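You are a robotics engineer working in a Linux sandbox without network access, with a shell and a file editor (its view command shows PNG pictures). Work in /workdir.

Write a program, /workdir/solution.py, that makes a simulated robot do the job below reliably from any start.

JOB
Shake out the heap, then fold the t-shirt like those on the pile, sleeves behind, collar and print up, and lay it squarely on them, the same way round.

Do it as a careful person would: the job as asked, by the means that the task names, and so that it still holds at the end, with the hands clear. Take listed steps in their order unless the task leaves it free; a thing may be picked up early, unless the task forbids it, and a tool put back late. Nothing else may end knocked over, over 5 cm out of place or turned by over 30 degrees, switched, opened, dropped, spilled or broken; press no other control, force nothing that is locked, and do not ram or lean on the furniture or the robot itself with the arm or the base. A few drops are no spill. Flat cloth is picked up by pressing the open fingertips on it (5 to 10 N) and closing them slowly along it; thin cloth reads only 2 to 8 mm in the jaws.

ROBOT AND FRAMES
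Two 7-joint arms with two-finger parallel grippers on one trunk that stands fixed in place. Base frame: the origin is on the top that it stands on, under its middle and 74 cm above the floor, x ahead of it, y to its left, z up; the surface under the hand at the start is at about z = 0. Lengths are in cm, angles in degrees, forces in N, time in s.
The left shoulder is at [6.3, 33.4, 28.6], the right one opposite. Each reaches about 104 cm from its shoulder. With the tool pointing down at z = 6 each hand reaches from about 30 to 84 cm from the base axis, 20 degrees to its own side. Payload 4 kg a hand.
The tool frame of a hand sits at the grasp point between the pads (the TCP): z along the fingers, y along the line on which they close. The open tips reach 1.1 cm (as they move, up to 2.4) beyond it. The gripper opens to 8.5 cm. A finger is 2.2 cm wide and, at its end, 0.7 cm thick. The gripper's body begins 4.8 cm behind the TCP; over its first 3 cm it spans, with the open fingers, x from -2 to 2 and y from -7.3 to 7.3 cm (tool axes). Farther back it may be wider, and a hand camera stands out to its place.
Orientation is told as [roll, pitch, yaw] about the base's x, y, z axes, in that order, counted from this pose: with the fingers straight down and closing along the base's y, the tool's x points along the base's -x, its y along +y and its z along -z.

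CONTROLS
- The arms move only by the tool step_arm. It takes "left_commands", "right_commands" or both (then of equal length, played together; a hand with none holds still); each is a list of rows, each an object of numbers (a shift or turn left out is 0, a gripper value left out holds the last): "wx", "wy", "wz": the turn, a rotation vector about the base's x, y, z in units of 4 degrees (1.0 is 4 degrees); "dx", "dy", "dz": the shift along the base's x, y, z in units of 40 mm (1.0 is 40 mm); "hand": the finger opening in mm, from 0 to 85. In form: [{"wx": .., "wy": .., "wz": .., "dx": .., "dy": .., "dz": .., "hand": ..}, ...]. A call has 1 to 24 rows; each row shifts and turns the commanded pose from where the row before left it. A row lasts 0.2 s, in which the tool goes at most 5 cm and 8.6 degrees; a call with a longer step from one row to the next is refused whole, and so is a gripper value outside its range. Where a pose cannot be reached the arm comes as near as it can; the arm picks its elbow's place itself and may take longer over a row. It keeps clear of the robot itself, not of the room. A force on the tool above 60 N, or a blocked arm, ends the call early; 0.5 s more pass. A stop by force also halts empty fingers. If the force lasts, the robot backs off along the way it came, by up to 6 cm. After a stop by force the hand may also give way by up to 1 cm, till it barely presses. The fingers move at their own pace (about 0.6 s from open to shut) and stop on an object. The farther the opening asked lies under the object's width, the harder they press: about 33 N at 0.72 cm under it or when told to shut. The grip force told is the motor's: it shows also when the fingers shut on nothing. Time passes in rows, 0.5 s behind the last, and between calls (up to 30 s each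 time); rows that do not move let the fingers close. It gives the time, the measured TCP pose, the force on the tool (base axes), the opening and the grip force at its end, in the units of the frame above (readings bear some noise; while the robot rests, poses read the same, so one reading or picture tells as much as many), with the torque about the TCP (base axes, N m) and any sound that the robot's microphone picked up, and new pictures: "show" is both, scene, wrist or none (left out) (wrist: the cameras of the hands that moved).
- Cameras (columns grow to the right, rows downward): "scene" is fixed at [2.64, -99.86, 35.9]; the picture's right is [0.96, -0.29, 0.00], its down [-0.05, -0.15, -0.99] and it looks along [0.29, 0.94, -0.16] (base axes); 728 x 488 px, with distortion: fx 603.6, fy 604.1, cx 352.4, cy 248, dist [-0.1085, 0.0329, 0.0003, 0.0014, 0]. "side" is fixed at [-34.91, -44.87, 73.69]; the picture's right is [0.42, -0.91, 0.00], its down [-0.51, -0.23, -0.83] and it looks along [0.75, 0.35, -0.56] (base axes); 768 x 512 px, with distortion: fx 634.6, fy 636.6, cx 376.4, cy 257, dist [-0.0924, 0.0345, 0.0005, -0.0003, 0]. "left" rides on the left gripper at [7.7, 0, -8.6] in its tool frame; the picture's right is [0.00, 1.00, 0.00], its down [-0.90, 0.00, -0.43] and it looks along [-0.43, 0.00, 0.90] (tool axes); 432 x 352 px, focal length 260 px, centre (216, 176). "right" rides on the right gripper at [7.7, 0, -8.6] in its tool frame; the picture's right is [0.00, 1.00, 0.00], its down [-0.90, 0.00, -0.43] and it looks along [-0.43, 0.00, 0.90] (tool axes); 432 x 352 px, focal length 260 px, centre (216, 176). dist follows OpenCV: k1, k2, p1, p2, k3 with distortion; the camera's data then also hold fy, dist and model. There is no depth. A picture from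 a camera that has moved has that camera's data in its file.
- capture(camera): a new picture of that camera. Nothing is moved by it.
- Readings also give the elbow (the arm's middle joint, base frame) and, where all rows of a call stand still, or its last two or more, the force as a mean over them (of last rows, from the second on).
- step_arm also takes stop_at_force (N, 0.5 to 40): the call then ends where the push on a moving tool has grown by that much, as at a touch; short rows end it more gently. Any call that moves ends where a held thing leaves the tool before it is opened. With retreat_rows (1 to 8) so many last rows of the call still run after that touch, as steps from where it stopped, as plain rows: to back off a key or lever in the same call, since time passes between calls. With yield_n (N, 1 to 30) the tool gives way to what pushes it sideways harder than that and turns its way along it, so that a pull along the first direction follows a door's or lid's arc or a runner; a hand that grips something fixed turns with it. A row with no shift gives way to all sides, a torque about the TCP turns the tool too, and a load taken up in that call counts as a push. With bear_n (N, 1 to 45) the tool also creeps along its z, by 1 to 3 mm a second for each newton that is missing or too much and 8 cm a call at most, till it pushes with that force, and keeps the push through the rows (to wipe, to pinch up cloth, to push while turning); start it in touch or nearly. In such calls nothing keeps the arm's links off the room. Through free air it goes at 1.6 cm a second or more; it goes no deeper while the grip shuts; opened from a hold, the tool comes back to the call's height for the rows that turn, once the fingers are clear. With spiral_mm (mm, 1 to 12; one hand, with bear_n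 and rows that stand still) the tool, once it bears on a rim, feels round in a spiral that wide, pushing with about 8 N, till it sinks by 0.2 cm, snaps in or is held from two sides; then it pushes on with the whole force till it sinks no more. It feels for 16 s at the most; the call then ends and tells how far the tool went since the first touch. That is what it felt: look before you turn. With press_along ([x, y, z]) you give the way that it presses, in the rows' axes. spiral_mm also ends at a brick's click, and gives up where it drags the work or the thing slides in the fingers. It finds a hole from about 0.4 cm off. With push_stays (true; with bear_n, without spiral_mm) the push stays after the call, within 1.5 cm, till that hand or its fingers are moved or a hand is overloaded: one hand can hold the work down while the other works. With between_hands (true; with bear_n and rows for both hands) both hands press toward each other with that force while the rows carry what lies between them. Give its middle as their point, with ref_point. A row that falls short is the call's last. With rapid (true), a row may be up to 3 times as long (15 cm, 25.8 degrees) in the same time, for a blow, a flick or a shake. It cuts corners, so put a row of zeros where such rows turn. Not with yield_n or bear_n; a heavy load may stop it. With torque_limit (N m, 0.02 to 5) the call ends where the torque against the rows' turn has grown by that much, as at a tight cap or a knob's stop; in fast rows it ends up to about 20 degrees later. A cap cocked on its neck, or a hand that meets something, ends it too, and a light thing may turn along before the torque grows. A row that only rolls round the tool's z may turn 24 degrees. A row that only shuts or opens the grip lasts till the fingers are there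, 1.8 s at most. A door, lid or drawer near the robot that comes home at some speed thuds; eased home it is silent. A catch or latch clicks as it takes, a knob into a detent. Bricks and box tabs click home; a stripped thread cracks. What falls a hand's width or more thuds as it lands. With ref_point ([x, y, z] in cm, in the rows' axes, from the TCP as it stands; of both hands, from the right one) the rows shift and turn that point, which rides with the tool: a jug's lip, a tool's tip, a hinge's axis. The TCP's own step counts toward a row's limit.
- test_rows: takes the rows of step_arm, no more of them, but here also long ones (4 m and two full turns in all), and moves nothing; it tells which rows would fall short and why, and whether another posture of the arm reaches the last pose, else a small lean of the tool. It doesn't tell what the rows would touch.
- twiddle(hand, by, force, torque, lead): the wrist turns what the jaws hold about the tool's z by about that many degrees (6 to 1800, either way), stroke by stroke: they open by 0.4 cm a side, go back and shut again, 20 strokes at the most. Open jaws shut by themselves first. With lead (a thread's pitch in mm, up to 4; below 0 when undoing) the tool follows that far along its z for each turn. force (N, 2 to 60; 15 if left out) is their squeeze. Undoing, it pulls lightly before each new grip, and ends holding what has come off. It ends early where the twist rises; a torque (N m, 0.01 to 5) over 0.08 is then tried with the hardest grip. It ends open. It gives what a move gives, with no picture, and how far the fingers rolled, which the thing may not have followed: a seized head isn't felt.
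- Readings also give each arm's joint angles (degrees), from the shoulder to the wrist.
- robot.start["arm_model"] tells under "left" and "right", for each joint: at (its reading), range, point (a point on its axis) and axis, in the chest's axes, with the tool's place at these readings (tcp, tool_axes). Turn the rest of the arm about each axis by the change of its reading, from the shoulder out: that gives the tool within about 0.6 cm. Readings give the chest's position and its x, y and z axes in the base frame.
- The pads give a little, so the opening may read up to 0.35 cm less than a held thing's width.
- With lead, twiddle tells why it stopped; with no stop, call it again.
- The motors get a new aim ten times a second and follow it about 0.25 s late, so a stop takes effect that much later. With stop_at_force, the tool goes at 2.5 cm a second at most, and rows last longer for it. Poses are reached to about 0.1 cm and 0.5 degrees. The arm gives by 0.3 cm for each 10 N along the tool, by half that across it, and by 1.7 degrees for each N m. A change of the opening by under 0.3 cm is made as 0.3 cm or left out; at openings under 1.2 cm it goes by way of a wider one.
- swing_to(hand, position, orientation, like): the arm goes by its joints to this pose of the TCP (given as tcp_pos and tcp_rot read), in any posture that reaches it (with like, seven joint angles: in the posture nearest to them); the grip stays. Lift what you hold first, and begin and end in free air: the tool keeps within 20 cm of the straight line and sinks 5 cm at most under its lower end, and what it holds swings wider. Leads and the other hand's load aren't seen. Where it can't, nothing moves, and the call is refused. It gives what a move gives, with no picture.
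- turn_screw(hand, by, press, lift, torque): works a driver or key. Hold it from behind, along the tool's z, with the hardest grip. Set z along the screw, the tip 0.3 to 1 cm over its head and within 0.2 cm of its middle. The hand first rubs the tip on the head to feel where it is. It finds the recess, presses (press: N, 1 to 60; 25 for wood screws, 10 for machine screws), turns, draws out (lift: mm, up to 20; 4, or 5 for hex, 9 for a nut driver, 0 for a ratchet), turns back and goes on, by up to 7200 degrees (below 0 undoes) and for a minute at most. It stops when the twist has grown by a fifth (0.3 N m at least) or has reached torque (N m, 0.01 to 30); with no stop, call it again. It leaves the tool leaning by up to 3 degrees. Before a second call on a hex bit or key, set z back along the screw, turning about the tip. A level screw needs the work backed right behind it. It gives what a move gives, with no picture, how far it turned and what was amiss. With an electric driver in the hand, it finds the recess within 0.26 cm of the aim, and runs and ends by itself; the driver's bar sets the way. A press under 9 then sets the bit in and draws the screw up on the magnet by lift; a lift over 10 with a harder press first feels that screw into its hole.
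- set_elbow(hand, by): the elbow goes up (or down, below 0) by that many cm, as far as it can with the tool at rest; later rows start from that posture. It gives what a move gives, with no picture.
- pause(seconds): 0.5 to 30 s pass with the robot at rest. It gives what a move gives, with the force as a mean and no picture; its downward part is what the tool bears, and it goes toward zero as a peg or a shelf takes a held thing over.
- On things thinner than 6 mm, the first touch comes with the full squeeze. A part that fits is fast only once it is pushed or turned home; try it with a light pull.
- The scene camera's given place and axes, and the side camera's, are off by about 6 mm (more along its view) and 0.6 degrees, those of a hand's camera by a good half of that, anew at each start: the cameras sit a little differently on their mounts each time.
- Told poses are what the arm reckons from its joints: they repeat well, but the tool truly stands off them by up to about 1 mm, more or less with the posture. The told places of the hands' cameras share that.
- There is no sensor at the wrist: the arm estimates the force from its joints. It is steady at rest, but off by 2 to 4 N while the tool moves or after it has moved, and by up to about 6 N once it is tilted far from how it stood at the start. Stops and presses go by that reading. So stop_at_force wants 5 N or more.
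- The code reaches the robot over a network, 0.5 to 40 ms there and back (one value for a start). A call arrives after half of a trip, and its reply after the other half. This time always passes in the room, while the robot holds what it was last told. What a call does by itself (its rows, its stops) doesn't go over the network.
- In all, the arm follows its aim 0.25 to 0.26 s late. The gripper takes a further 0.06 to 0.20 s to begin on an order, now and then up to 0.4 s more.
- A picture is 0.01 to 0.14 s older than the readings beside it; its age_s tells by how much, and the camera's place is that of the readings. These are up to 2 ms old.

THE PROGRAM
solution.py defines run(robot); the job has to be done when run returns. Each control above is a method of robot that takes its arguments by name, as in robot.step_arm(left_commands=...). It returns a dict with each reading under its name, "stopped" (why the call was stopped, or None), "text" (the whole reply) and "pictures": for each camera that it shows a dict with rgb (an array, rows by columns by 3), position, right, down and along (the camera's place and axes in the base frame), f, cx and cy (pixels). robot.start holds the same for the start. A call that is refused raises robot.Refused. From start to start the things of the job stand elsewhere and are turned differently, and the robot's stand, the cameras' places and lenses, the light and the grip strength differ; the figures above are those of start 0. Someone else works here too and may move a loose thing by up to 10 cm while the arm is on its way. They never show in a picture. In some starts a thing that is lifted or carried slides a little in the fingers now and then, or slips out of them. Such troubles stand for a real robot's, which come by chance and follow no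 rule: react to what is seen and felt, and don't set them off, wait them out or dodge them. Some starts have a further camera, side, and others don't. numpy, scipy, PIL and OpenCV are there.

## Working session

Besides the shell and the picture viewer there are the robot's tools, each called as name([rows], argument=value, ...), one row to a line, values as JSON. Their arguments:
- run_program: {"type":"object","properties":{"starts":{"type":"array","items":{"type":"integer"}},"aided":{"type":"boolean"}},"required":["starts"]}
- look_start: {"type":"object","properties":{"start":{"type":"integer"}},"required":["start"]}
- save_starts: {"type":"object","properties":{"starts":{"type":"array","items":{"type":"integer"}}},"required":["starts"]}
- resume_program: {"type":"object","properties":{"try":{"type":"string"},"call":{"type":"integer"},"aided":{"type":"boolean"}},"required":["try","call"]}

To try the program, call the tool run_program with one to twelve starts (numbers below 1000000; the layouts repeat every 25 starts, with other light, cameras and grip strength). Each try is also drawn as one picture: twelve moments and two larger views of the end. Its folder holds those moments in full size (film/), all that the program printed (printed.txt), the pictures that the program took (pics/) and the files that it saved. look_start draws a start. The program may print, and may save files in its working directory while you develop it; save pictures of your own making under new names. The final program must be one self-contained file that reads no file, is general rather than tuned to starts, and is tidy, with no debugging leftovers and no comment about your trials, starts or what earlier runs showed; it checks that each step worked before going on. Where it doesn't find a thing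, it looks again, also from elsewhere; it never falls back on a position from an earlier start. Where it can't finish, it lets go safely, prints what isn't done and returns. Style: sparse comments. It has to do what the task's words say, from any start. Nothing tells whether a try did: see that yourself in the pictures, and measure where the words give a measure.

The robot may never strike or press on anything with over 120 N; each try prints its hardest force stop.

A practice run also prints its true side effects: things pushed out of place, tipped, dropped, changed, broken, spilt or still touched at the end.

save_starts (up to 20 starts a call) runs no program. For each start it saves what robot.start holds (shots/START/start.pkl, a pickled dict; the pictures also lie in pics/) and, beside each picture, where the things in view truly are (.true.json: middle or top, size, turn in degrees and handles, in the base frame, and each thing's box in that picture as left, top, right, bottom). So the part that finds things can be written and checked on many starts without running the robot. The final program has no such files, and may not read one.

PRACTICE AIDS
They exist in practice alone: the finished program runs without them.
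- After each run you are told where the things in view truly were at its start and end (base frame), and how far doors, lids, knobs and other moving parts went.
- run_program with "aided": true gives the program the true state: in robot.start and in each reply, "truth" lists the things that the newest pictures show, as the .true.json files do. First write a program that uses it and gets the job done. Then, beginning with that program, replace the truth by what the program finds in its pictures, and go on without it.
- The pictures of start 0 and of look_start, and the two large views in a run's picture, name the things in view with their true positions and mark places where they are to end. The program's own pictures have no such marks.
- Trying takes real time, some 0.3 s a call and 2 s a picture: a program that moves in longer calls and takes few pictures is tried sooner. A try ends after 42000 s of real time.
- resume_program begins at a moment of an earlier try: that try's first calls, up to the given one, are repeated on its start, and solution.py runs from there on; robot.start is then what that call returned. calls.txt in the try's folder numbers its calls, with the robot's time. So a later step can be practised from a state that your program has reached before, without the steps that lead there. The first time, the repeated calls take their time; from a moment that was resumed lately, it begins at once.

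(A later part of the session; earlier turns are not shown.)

```bash
cd /workdir && wc -l src/*.py && cat src/h_job.py
```

```text
   303 src/a_core.py
   211 src/b_motion.py
   255 src/c_vision.py
   158 src/d_shape.py
   149 src/e_look.py
   129 src/f_plan.py
   104 src/f_transfer.py
    82 src/g_hands.py
   477 src/h_job.py
    85 src/z_dev.py
  1953 total


# ---------------------------------------------------------------- the moves, as tracks

HEM_SPAN, TIP_SPAN = 30.5, 44.0
HEM_DRAPE = ((27.5, 47), (13.5, 34), (-1.5, 19), (-13.5, 7), (-18.5, 3))  # u and z of the hands
TIP_DRAPE = ((-15, 37), (0, 21), (17, 3.5))
LOW_DRAPE = ((-15, 37), (-8, 15), (3, 7), (17, 3.5))
SLEEVE_GRIP = (14.0, 17.0)
SIDE_LINES = (-1.0, 0.35)  # narrower at the hem, where the flaps loosen while the shirt hangs
FOLD_GRIP, FOLD_DEPTH, FOLD_OPENING = 6.5, 1.4, 45
SUN_TO_COLLAR = 13.9
AIM = (-0.2, 0.3)  # makes up for how the cloth falls from the fingers
ALL_LAYERS = 0.5  # what the jaws read when they hold the flaps too
MOST_MOVES = 50


def line_of(p, q, frame):
    """The middle of two pinches, the bearing across them, that bearing turned to the frame's, and their distance."""
    angle = bearing(p - q) - 90
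    return (p + q) / 2, angle, angle + wrap(frame.angle - angle), np.linalg.norm(p - q)


def drape(frame, angle, span, stations):
    return [(frame.world((u, 0)), angle, span, z) for u, z in stations]


def hem_tracks(p, q, inward, frame):
    """Lifts the shirt by its hem till it hangs free, and draws it down onto the frame; p ends on the frame's left."""
    middle, start, end, span = line_of(p, q, frame)
    peeled, taut = middle + 8 * inward, span + 1.5
    top = drape(frame, end, taut, HEM_DRAPE)[0]
    return held_line((middle, start, span, PINCH_Z), (peeled, start, taut, 16), ((peeled + top[0]) / 2, (start + end) / 2, taut, 34),
                     top, *drape(frame, end, max(taut, HEM_SPAN), HEM_DRAPE[1:]))


def tip_tracks(p, q, frame, widest=0, stations=TIP_DRAPE):
    """Lifts the shirt by two tips, spreads it in the air and draws it down onto the frame."""
    middle, start, end, span = line_of(p, q, frame)
    top = drape(frame, end, span, stations)[0]
    return held_line((middle, start, span, PINCH_Z), (middle, start, span, 14), ((middle + top[0]) / 2, (start + end) / 2, span, 28),
                     top, *drape(frame, end, max(widest, span), stations))


def side_tracks(frame, side, half, grips):
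    """Turns a side in; the grips (u, v) at the hem and the sleeve are given as for the left side."""
    return [arc(frame, -90 * side, (u, side * v), (u, side * (2 * line - v)), 0.8 * (v - line), 3.3, 25)
            for (u, v), line in zip(grips, np.add(half, SIDE_LINES))]


def collar_tracks(frame, grips, pile):
    """Turns the upper half over onto the lower, so that it is as long as the shirts on the pile."""
    line = HALF_LENGTH - pile.length - 0.6
    return [arc(frame, 180, (u, v), (2 * line - u, v), 15, 4.5, 20) for u, v in grips]


class Places:
    """Knows the frames in which a shirt can be spread, folded and taken away."""

    UNFIT = 1500

    def __init__(self, room, planner):
        self.room, self.planner, self.pile, self.half = room, planner, room.pile, room.pile.width / 2
        ground = along(mirrored([(-23, 0), (-23, 17), (3, 17), (5, 21), (12, 22), (19, 14), (23, 5), (23, 0)]), 4)
        frames = [Frame((x, y), a) for x in range(22, 56, 3) for y in range(-24, 25, 3) for a in range(75, 290, 15)]
        xy = np.array([f.world(ground) for f in frames])
        free = np.minimum(room.around(np.dstack([xy, np.zeros(xy.shape[:2])])), room.pile.distance(xy))
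        free = np.minimum(free, room.table.inside(xy) - 2).min(1)
        frames = [f for f, gap in zip(frames, free) if gap > 0]
        extra = 2 * np.maximum(3 - free[free > 0], 0) ** 2
        rough = extra + sum(planner.rough(np.array([f.carry(pair) for f in frames]))
                            for pair in np.array(self.folds(Frame((0, 0), 0)))[:, :, [0, -1]])
        self.frames, self.costs = [], []
        for _ in range(min(70, len(frames))):
            i = rough.argmin()
            self.frames.append(frames[i])
            self.costs.append(min(self.cost(frames[i]) + extra[i], self.UNFIT))
            rough += self.nearness(frames[i], frames) * (4 + self.costs[-1] / 25)
            rough[i] = np.inf
        self.costs, angles = np.array(self.costs), np.array([f.angle for f in self.frames])
        for angle in set(angles[self.costs < self.costs.min() + 500]):
            frame = self.frames[np.where(angles == angle, self.costs, np.inf).argmin()]
            grips = frame.world([(-1, -FOLD_GRIP), (-1, FOLD_GRIP)])
            transfer = Transfer(room, grips, Frame(self.pile.world((-9, 0)), self.pile.angle), self.pile.top)
            self.costs[angles == angle] += min([cost for cost, _ in transfer.plans(Transfer.GUESSES[:2])] + [400])
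        self.middle = np.mean([self.frames[i].centre for i in np.argsort(self.costs)[:8]], 0)

    def folds(self, frame, margin=0.0):
        return [*(side_tracks(frame, s, self.half, [(-20 - margin, 14.8 + margin), np.add(SLEEVE_GRIP, margin)]) for s in (1, -1)),
                collar_tracks(frame, [(18.3 + margin, s * (self.half - 2)) for s in (1, -1)], self.pile)]

    def total(self, moves):
        """The cost of some moves; infinite if there is no room for one of them."""
        total = 0
        for tracks in moves:
            total += self.planner.plan(tracks)[0] if total < np.inf else 0
        return total

    def cost(self, frame):
        """The cost of all the moves in a frame, allowing for a shirt that comes to lie a little off."""
        p, q = frame.world([(-12, 14.7), (-12, -14.7)])
        total = self.total(self.folds(frame) + [hem_tracks(p, q, frame.u, frame)])
        if total < np.inf:
            for tracks in self.folds(frame, 1.5) + self.folds(Frame(frame.world((-2, 0)), frame.angle))[:2]:
                total += min(self.planner.plan(tracks)[0], 400) / 2
        return total

    @staticmethod
    def nearness(frame, frames):
        """1 for the frames that are much like this one, else 0."""
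        return np.array([np.linalg.norm(f.centre - frame.centre) < 5 and abs(wrap(f.angle - frame.angle)) < 10 for f in frames], float)

    def suits(self, frame):
        """Whether a shirt can be folded where it lies; if not, frames like this one become dearer."""
        if abs(wrap(frame.angle)) > 62 and self.total(self.folds(frame)) < np.inf:
            return True
        self.costs += 150 * self.nearness(frame, self.frames)
        return False

    def best(self, options, most=np.inf):
        """The cheapest of options (cost, bearing, frame -> tracks) in any frame: the frame and the ways, or None."""
        order = sorted((cost + extra + (wrap(frame.angle - angle) / 14) ** 2, i, k) for k, (extra, angle, _) in enumerate(options)
                       for i, (frame, cost) in enumerate(zip(self.frames, self.costs)) if cost < most)
        least, found = np.inf, None
        for cost, i, k in order:
            if cost + 15 > least:
                break
            more, ways = self.planner.plan(options[k][2](self.frames[i]))
            if cost + more < least:
                least, found = cost + more, (self.frames[i], ways)
        return found


# ---------------------------------------------------------------- the job

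class Job:
    """Looks, tells how far the shirt has come, and makes the next move."""

    def __init__(self, robot):
        self.room = Room(robot.start, find_table(list(robot.start["pictures"].values())))
        self.rig = Rig(robot, self.room)
        self.eyes, self.planner = Eyes(self.rig), Planner(self.room)
        self.hands = Hands(self.rig, self.eyes)
        self.places = self.expected = self.frame = self.laid = self.bare = None
        self.folded, self.halved = frozenset(), False
        self.history, self.shaken = [], []

    def repeats(self, move):
        """How often this move was made since the last move of another kind."""
        return len(list(itertools.takewhile(move.__eq__, self.history[::-1])))

    def plan(self, tracks, **options):
        ways = self.planner.plan(tracks, **options)[1]
        if ways is None:
            raise Trouble("no room for the arms")
        return ways

    def expect(self, frame, points=mirrored(PATTERN)):
        self.expected = frame.world(np.array(points) * 1.05)

    def find_pile(self):
        known = self.room.pile

        def inspect(near):
            pile = (known is None or known.distance(near) < 8) and self.eyes.pile_at(near)
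            return pile if pile and (known is None or known.distance(pile.centre) < 3) else None

        pile = (known and inspect(known.centre)) or self.eyes.search(inspect)
        if pile is None:
            raise Trouble("the pile was not found")
        self.room.pile = pile
        if self.places is None or np.linalg.norm(pile.centre - self.places.pile.centre) > 2:
            self.places = Places(self.room, self.planner)

    def find_shirt(self):
        shape = self.expected is not None and self.eyes.shirt_at(self.expected, 1.5 if self.halved else 0.4)
        shape = shape or self.eyes.search(self.eyes.shirt_at, self.room.pile)
        if shape is None:
            raise Trouble("the shirt was not found")
        self.expected = shape.outline[::len(shape.outline) // 16]
        return shape

    def spread(self, shape):
        """The flat or partly folded shirt that the outline shows, or None."""
        half = self.room.pile.width / 2
        guesses = [(Frame(hem.world((HALF_LENGTH, 0)), hem.angle), frozenset()) for hem in shape.edges[:2]]
        if self.frame:
            for folded in {self.folded, self.folded | {1}, self.folded | {-1}}:
                middle = self.frame.world((0, -3.8 * sum(folded)))
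                guesses += [(self.frame, folded), (Frame(self.frame.centre + shape.centre - middle, self.frame.angle), folded)]
        spreads = [s for s in (Spread(shape, *guess, half) for guess in guesses) if s.good]
        return min(spreads, key=lambda s: s.misfit, default=None)

    def step(self, failures):
        """Makes one move and tells whether the job is done. After many failures in a row it starts afresh."""
        if self.bare:
            return self.inspect()
        if self.places is None:
            self.find_pile()
        shape = self.find_shirt()
        box = self.halved_box(shape)
        if failures >= 4:
            self.frame, self.halved = None, False
            pairs = self.tip_pairs(shape)
            if failures % 2 or not self.shake_out(shape, *pairs[0]):
                self.draw(shape, pairs[0])
        elif box:
            self.stack(shape, box)
        else:
            self.fold(shape)
        return False

    def fold(self, shape):
        spread = self.spread(shape)
        self.halved = False
        self.frame, self.folded = (spread.frame, spread.folded) if spread else (None, frozenset())
        face_up = shape.chart.area(shape.sun) > 25
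        if spread is None:
            self.unfold(shape, face_up)
        elif not self.folded and (face_up or not self.places.suits(self.frame)):
            hem = Frame(self.frame.world((-HALF_LENGTH, 0)), self.frame.angle)
            self.lay_by_hem(shape, hem, shape.hem_grips(hem, 2 * HALF_WIDTH, 1.3), face_up) or self.unfold(shape, face_up)
        elif len(self.folded) < 2:
            self.fold_side(shape, -1 if 1 in self.folded else 1)
        else:
            widest = max(self.frame.local(shape.outline), key=lambda uv: abs(uv[1]))
            if abs(widest[1]) > self.room.pile.width / 2 + 1.7 and self.repeats("tuck") < 3:
                self.tuck(shape, widest)
            else:
                self.fold_collar(shape)

    def unfold(self, shape, face_up):
        """Takes the hem or a side if one shows, else two outer tips; draws the shirt into reach where need be."""
        if len(self.history) > 12 and set(self.history[-12:]) <= {"tips", "hem", "draw"} and shape.area < 1100:
            self.history.append("lift")
            return self.drag([shape.chart.xy[shape.depth == shape.depth.max()][0]], 0)
        tries = self.repeats("hem")
        edges = [edge for edge in shape.edges[:2] if edge.promise > max(7.5, shape.edges[0].promise - 1) and shape.area > 480]
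        if tries > 1 and shape.area > 1100 and edges and self.laid and edges[0].u @ self.laid.u > 0.8:
            # Pleats that stay when the shirt hangs by its hem fall out when it hangs by its sleeves.
            u, v = Frame(shape.centre, self.laid.angle).local(shape.outline).T
            if self.shake_out(shape, *(shape.tip(np.argmax(np.where(u > 2, s * v, -99))) for s in (1, -1))):
                return
        for edge in edges * (tries < 3):
            grips = shape.hem_grips(edge, edge.width, 1.3 + 0.3 * tries) if edge.whole_hem else [*map(shape.tip, edge.ends)]
            if self.lay_by_hem(shape, edge, grips, face_up):
                return
        pairs = self.tip_pairs(shape)
        if not any(self.shake_out(shape, *pair) for pair in pairs[:1 + 3 * max(self.repeats("draw") - 1, 0)]):
            self.draw(shape, pairs[0])

    def tip_pairs(self, shape):
        """Pairs of tips, the farthest apart first; those last that have led back to a shape like this one."""
        peaks, turn = shape.corners(30)
        doubt, rated = 0.03 * min(self.repeats("tips"), 4), []
        for i, j in itertools.combinations(peaks, 2):
            pair = shape.tip(i), shape.tip(j)
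            span = np.linalg.norm(pair[0] - pair[1])
            stale = shape.area > 650 and any(abs(a - shape.area) < 60 and abs(s - span) < 7 for a, s in self.shaken[-3:])
            rated.append((span * self.rig.random.normal(1, doubt) + 0.02 * (turn[i] + turn[j]) - 25 * stale, pair))
        if not rated:
            raise Trouble("the shirt shows no tips")
        return [pair for _, pair in sorted(rated, key=lambda r: -r[0])]

    def shake_out(self, shape, p, q):
        table = self.room.table
        p, q = sorted((p, q), key=lambda xy: table.local(xy)[1])
        if self.planner.plan([t[:2] for t in tip_tracks(p, q, table)])[1] is None:
            return False
        rolled = self.repeats("tips") > 0 and shape.area < 650
        # A shirt that is wound round the line between its tips unwinds when it is drawn the right way over the table.
        back, stations = 180 * (rolled and self.repeats("tips") % 2), LOW_DRAPE if rolled else TIP_DRAPE
        found = self.places.best([(extra, bearing(a - b) - 90, lambda f, a=a, b=b: tip_tracks(
            *(a, b)[::-1 if back else 1], Frame(f.centre, f.angle + back), TIP_SPAN, stations)) for extra, a, b in ((0, p, q), (150, q, p))])
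        if found is None:
            return False
        frame, ways = Frame(found[0].centre, found[0].angle + back), found[1]
        self.history.append("tips")
        self.hands.approach(ways, shape)
        self.hands.pinch(ways)
        self.expect(frame, mirrored([(-17, 18), (18, 24)]))
        self.hands.carry(ways, slice(1, 4))
        self.hands.stretch(TIP_SPAN)
        self.hands.shake()
        self.hands.carry(self.way_down(frame, stations) or ways, slice(-len(stations), None))
        self.shaken.append((shape.area, np.linalg.norm(p - q)))
        self.hands.release(ways)
        return True

    def lay_by_hem(self, shape, hem, grips, flip):
        p, q = grips[::-1] if flip else grips
        if self.planner.plan([t[:2] for t in hem_tracks(p, q, hem.u, hem)])[1] is None:
            return False
        found = self.places.best([(0, bearing(p - q) - 90, lambda f: hem_tracks(p, q, hem.u, f))], Places.UNFIT)
        if found is None:
            return False
        frame, ways = found
        self.history.append("hem")
        self.laid = None
        self.hands.approach(ways, shape)
        self.hands.pinch(ways)
        self.expect(frame)
        self.hands.carry(ways, slice(1, 4))
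        if np.linalg.norm(p - q) < HEM_SPAN - 2.5:
            self.hands.stretch(HEM_SPAN)
            ways = self.way_down(frame, HEM_DRAPE) or ways
        self.hands.carry(ways, slice(1 - len(HEM_DRAPE), None))
        self.laid = frame
        self.hands.release(ways)
        return True

    def way_down(self, frame, stations):
        """The ways that lay the hanging shirt down with the hands as far apart as they now are, or None."""
        held = {h: self.rig.now(h) for h in sorted(HANDS, key=lambda h: -frame.local(self.rig.now(h))[1])}
        span = np.linalg.norm(held["left"][:2] - held["right"][:2])
        return self.planner.plan(held_line(*drape(frame, frame.angle, span, stations)), hands=tuple(held), held=held)[1]

    def draw(self, shape, tips):
        """Draws the shirt toward the working place: by the tip that is harder to reach, else by any part that can be."""
        p, q = sorted(tips, key=lambda xy: -xy[1])
        middle = self.places.middle + self.rig.random.normal(0, 1.5 * min(self.repeats("draw"), 4), 2)
        reach, shift = 17 * unit(unit(p - q) + [0, 1]), middle - shape.centre
        self.history.append("draw")

        def rank(pull):
            hand, tip, target = pull
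            cost = self.planner.plan([track(Frame(tip, bearing(reach)), 90, (0, 0, PINCH_Z), (0, 0, 14))], (hand,))[0]
            return np.linalg.norm(target - tip) < 6, unit(target - tip) @ unit(shape.centre - tip) > 0.5, -cost

        others = [shape.tip(i) for i in sorted(shape.corners(25)[0], key=lambda i: -shape.outline[i] @ shift)] + [shape.centre]
        pulls = [pull[1:] for pull in sorted(zip(HANDS, (p, q), (middle + reach, middle - reach)), key=rank)]
        for grip, target in pulls + [(xy, xy + shift) for xy in others]:
            far = np.linalg.norm(target - grip)
            line = track(Frame(grip, bearing(target - grip)), 0, (0, 0, PINCH_Z), *[(s * far, 0, 7) for s in (0.1, 0.5, 0.9)], (far, 0, 3.5))
            ways = self.planner.plan([line], turns=(0, 30, -30, 60, -60, 90))[1]
            if ways:
                self.hands.approach(ways, shape)
                self.hands.pinch(ways)
                self.expected = np.vstack([self.expected + 0.3 * (target - grip), target])
                self.hands.carry(ways)
                self.hands.release(ways, 40)
                return
        raise Trouble("the shirt is out of reach")

    def turn_over(self, shape, tracks, step):
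        ways = self.plan(tracks)
        self.hands.approach(ways, shape)
        self.hands.turn_over(ways, step)

    def fold_side(self, shape, side):
        frame, move = self.frame, f"side {side}"
        deeper = 0.3 * min(self.repeats(move), 2)
        corner = shape.inset(frame.world((-19, side * 13)), -frame.u, 1.9)
        corner = shape.inset(corner, side * frame.v, 1.2 + deeper)
        sleeve = shape.inset(frame.world(np.multiply(SLEEVE_GRIP, (1, side))), frame.u, 1.6 + deeper)
        self.history.append(move)
        self.turn_over(shape, side_tracks(frame, side, self.room.pile.width / 2, frame.local([corner, sleeve]) * [1, side]), 3)

    def tuck(self, shape, tip):
        """Turns in a sleeve that sticks out of a folded side."""
        self.history.append("tuck")
        half, side, u, v = self.room.pile.width / 2, np.sign(tip[1]), tip[0], abs(tip[1]) - 1.2
        self.turn_over(shape, [arc(self.frame, -90 * side, (u, side * v), (u, side * min(2 * half - v - 3, half - 4)), 4, 4.0, 20)], 3)

    def fold_collar(self, shape):
        frame, half = self.frame, self.room.pile.width / 2
        corners = [shape.inset(frame.world((16, s * (half - 2))), s * frame.v, 2.0) for s in (1, -1)]
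        corners = [shape.inset(c, frame.u, 1.7 + 0.3 * min(self.repeats("half"), 2)) for c in corners]
        self.history.append("half")
        self.halved = True
        self.turn_over(shape, collar_tracks(frame, frame.local(corners), self.room.pile), 3.5)
        self.expect(frame, mirrored([(-23, half + 1), (1, half + 1)]))

    def halved_box(self, shape):
        """The frame of the finished fold, with u toward the collar, or None if it is not like those on the pile."""
        pile, chart = self.room.pile, shape.chart
        if not (self.halved and chart.area(shape.sun) > 25):
            return None
        box, (length, width) = box_of(chart.xy[shape.mask], self.frame.angle + 180)
        if max(abs(length - pile.length), abs(width - pile.width)) > 3.5 or shape.area < 0.8 * length * width:
            return None
        # The collar may lie flipped or askew; the sides and the print tell how the shirt will lie once it has hung.
        u = np.arange(-8.0, 6.0)
        sides = [[box.local(shape.inset(box.world((k, 8 * s)), s * box.v, 0))[1] for k in u] for s in (1, -1)]
        slope, v = np.polyfit(u, np.mean(sides, 0), 1)
        collar = box.local(chart.middle(shape.sun))[0] + SUN_TO_COLLAR
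        return Frame(box.world(((collar - length / 2) / 2, v)), box.angle + np.degrees(slope))

    def stack(self, shape, box):
        """Carries the folded shirt by its fold onto the pile; failing that, to a place from which it can go on."""
        tries = self.repeats("stack")
        self.history.append("stack")
        self.find_pile()
        pile, places = self.room.pile, self.places
        bare = Survey(self.eyes, pile)
        grips = [shape.inset(box.world((-9, s * FOLD_GRIP)), -box.u, FOLD_DEPTH + 0.4 * min(tries, 2)) for s in (1, -1)]
        skew = wrap(bearing(grips[0] - grips[1]) - 90 - box.angle)
        goals = [(Frame(pile.world(box.local(np.mean(grips, 0)) + AIM), pile.angle + skew), pile.top)]
        goals += [(Frame(places.frames[i].centre, places.frames[i].angle + 180), 0.0) for i in np.argsort(places.costs)[:5]]
        for goal, level in goals:
            for _, ways in Transfer(self.room, grips, goal, level).plans():
                try:
                    self.hands.approach(ways, shape, FOLD_OPENING)
                except NoWay:
                    continue
                if self.rig.can_follow(ways):
                    self.hands.pinch(ways, ALL_LAYERS if tries < 3 else 0.06)
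                    self.hands.carry(ways, slice(1, Transfer.FREE.start), 3.5)
                    self.hands.check(ways)
                    self.bare, self.frame = bare if level else None, Frame(goal.centre, goal.angle + 180)
                    self.expect(goal, mirrored([(-3, 10), (21, 10)]))
                    self.hands.carry(ways, slice(Transfer.FREE.start, Transfer.FREE.stop + 1), 3.5)
                    self.rig.settle()
                    self.hands.carry(ways, slice(Transfer.FREE.stop + 1, -1), 2.5)
                    return self.hands.release(ways, 35, {h: w[-1] for h, w in ways.items()})
        raise Trouble("no way to the pile")

    def inspect(self):
        """Tells whether the shirt lies squarely on the pile; if it lies there badly, takes it off again."""
        spill, shift = Survey(self.eyes, self.bare.pile, self.bare).change(self.bare)
        if self.is_neat(spill, shift):
            return True
        self.expected = None
        if spill.max() < 14 and 0.8 < shift[2] < 9 and self.repeats("off") < 3:
            self.take_off(shift[:2].clip(-4, 4))
        self.bare, self.frame, self.halved = None, None, False
        self.find_pile()
        return False

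    @staticmethod
    def is_neat(spill, shift):
        """The points of the collar, which stand higher than the rest, are allowed a little more."""
        spill = spill - [0.4, 0, 0, 0]
        return (spill.max() < 2.1 and (spill[:2] + spill[2:]).max() < 2.7
                and abs(shift[0] - 0.8) < 2.4 and abs(shift[1]) < 2.0 and shift[2] > 0.8)

    def take_off(self, shift):
        """Takes the shirt by a shoulder, from which its front and back hang together."""
        pile, inward = self.room.pile, 2.5 * self.repeats("off")
        self.history.append("off")
        self.drag([pile.world(shift + (6.5 - inward, s * (6.5 - inward))) for s in (1, -1)], pile.top + 0.6)

    def drag(self, grips, level):
        """Lifts the shirt with one hand, by any of the grips, and draws it out over the working place."""
        middle, plans = self.places.middle, []
        for grip in grips:
            onward, via = unit(middle - grip + [3, 0]), self.room.passage(grip, middle)
            stations = [(grip, level + PINCH_Z), (grip, 22), ((grip + via) / 2, 36), (via, 38),
                        (middle - 6 * onward, 36), (middle + 4 * onward, 20), (middle + 16 * onward, 5)]
            line = track(Frame((0, 0), 0), self.room.pile.angle, *[(*xy, z) for xy, z in stations])
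            plans.append(self.planner.plan([line], turns=(0, 30, -30, 60, -60, 90)))
        ways = min(plans, key=lambda p: p[0])[1]
        if ways is None:
            raise Trouble("no room for the arms")
        self.hands.approach(ways)
        self.hands.pinch(ways)
        self.expected = middle + np.outer((-20, 0, 18), onward)
        self.hands.carry(ways)
        self.hands.release(ways)


def run(robot):
    job, troubles = Job(robot), []
    for hand in HANDS:
        job.rig.raise_elbow(hand)
    for _ in range(MOST_MOVES):
        try:
            if job.step(len(troubles)):
                return
            troubles = []
        except (Trouble, robot.Refused) as trouble:
            troubles.append(str(trouble))
            with contextlib.suppress(robot.Refused):
                job.hands.let_go()
            if len(troubles) > 9:
                break
    print("Not done: the shirt is not folded and on the pile.", *troubles[-1:])
```

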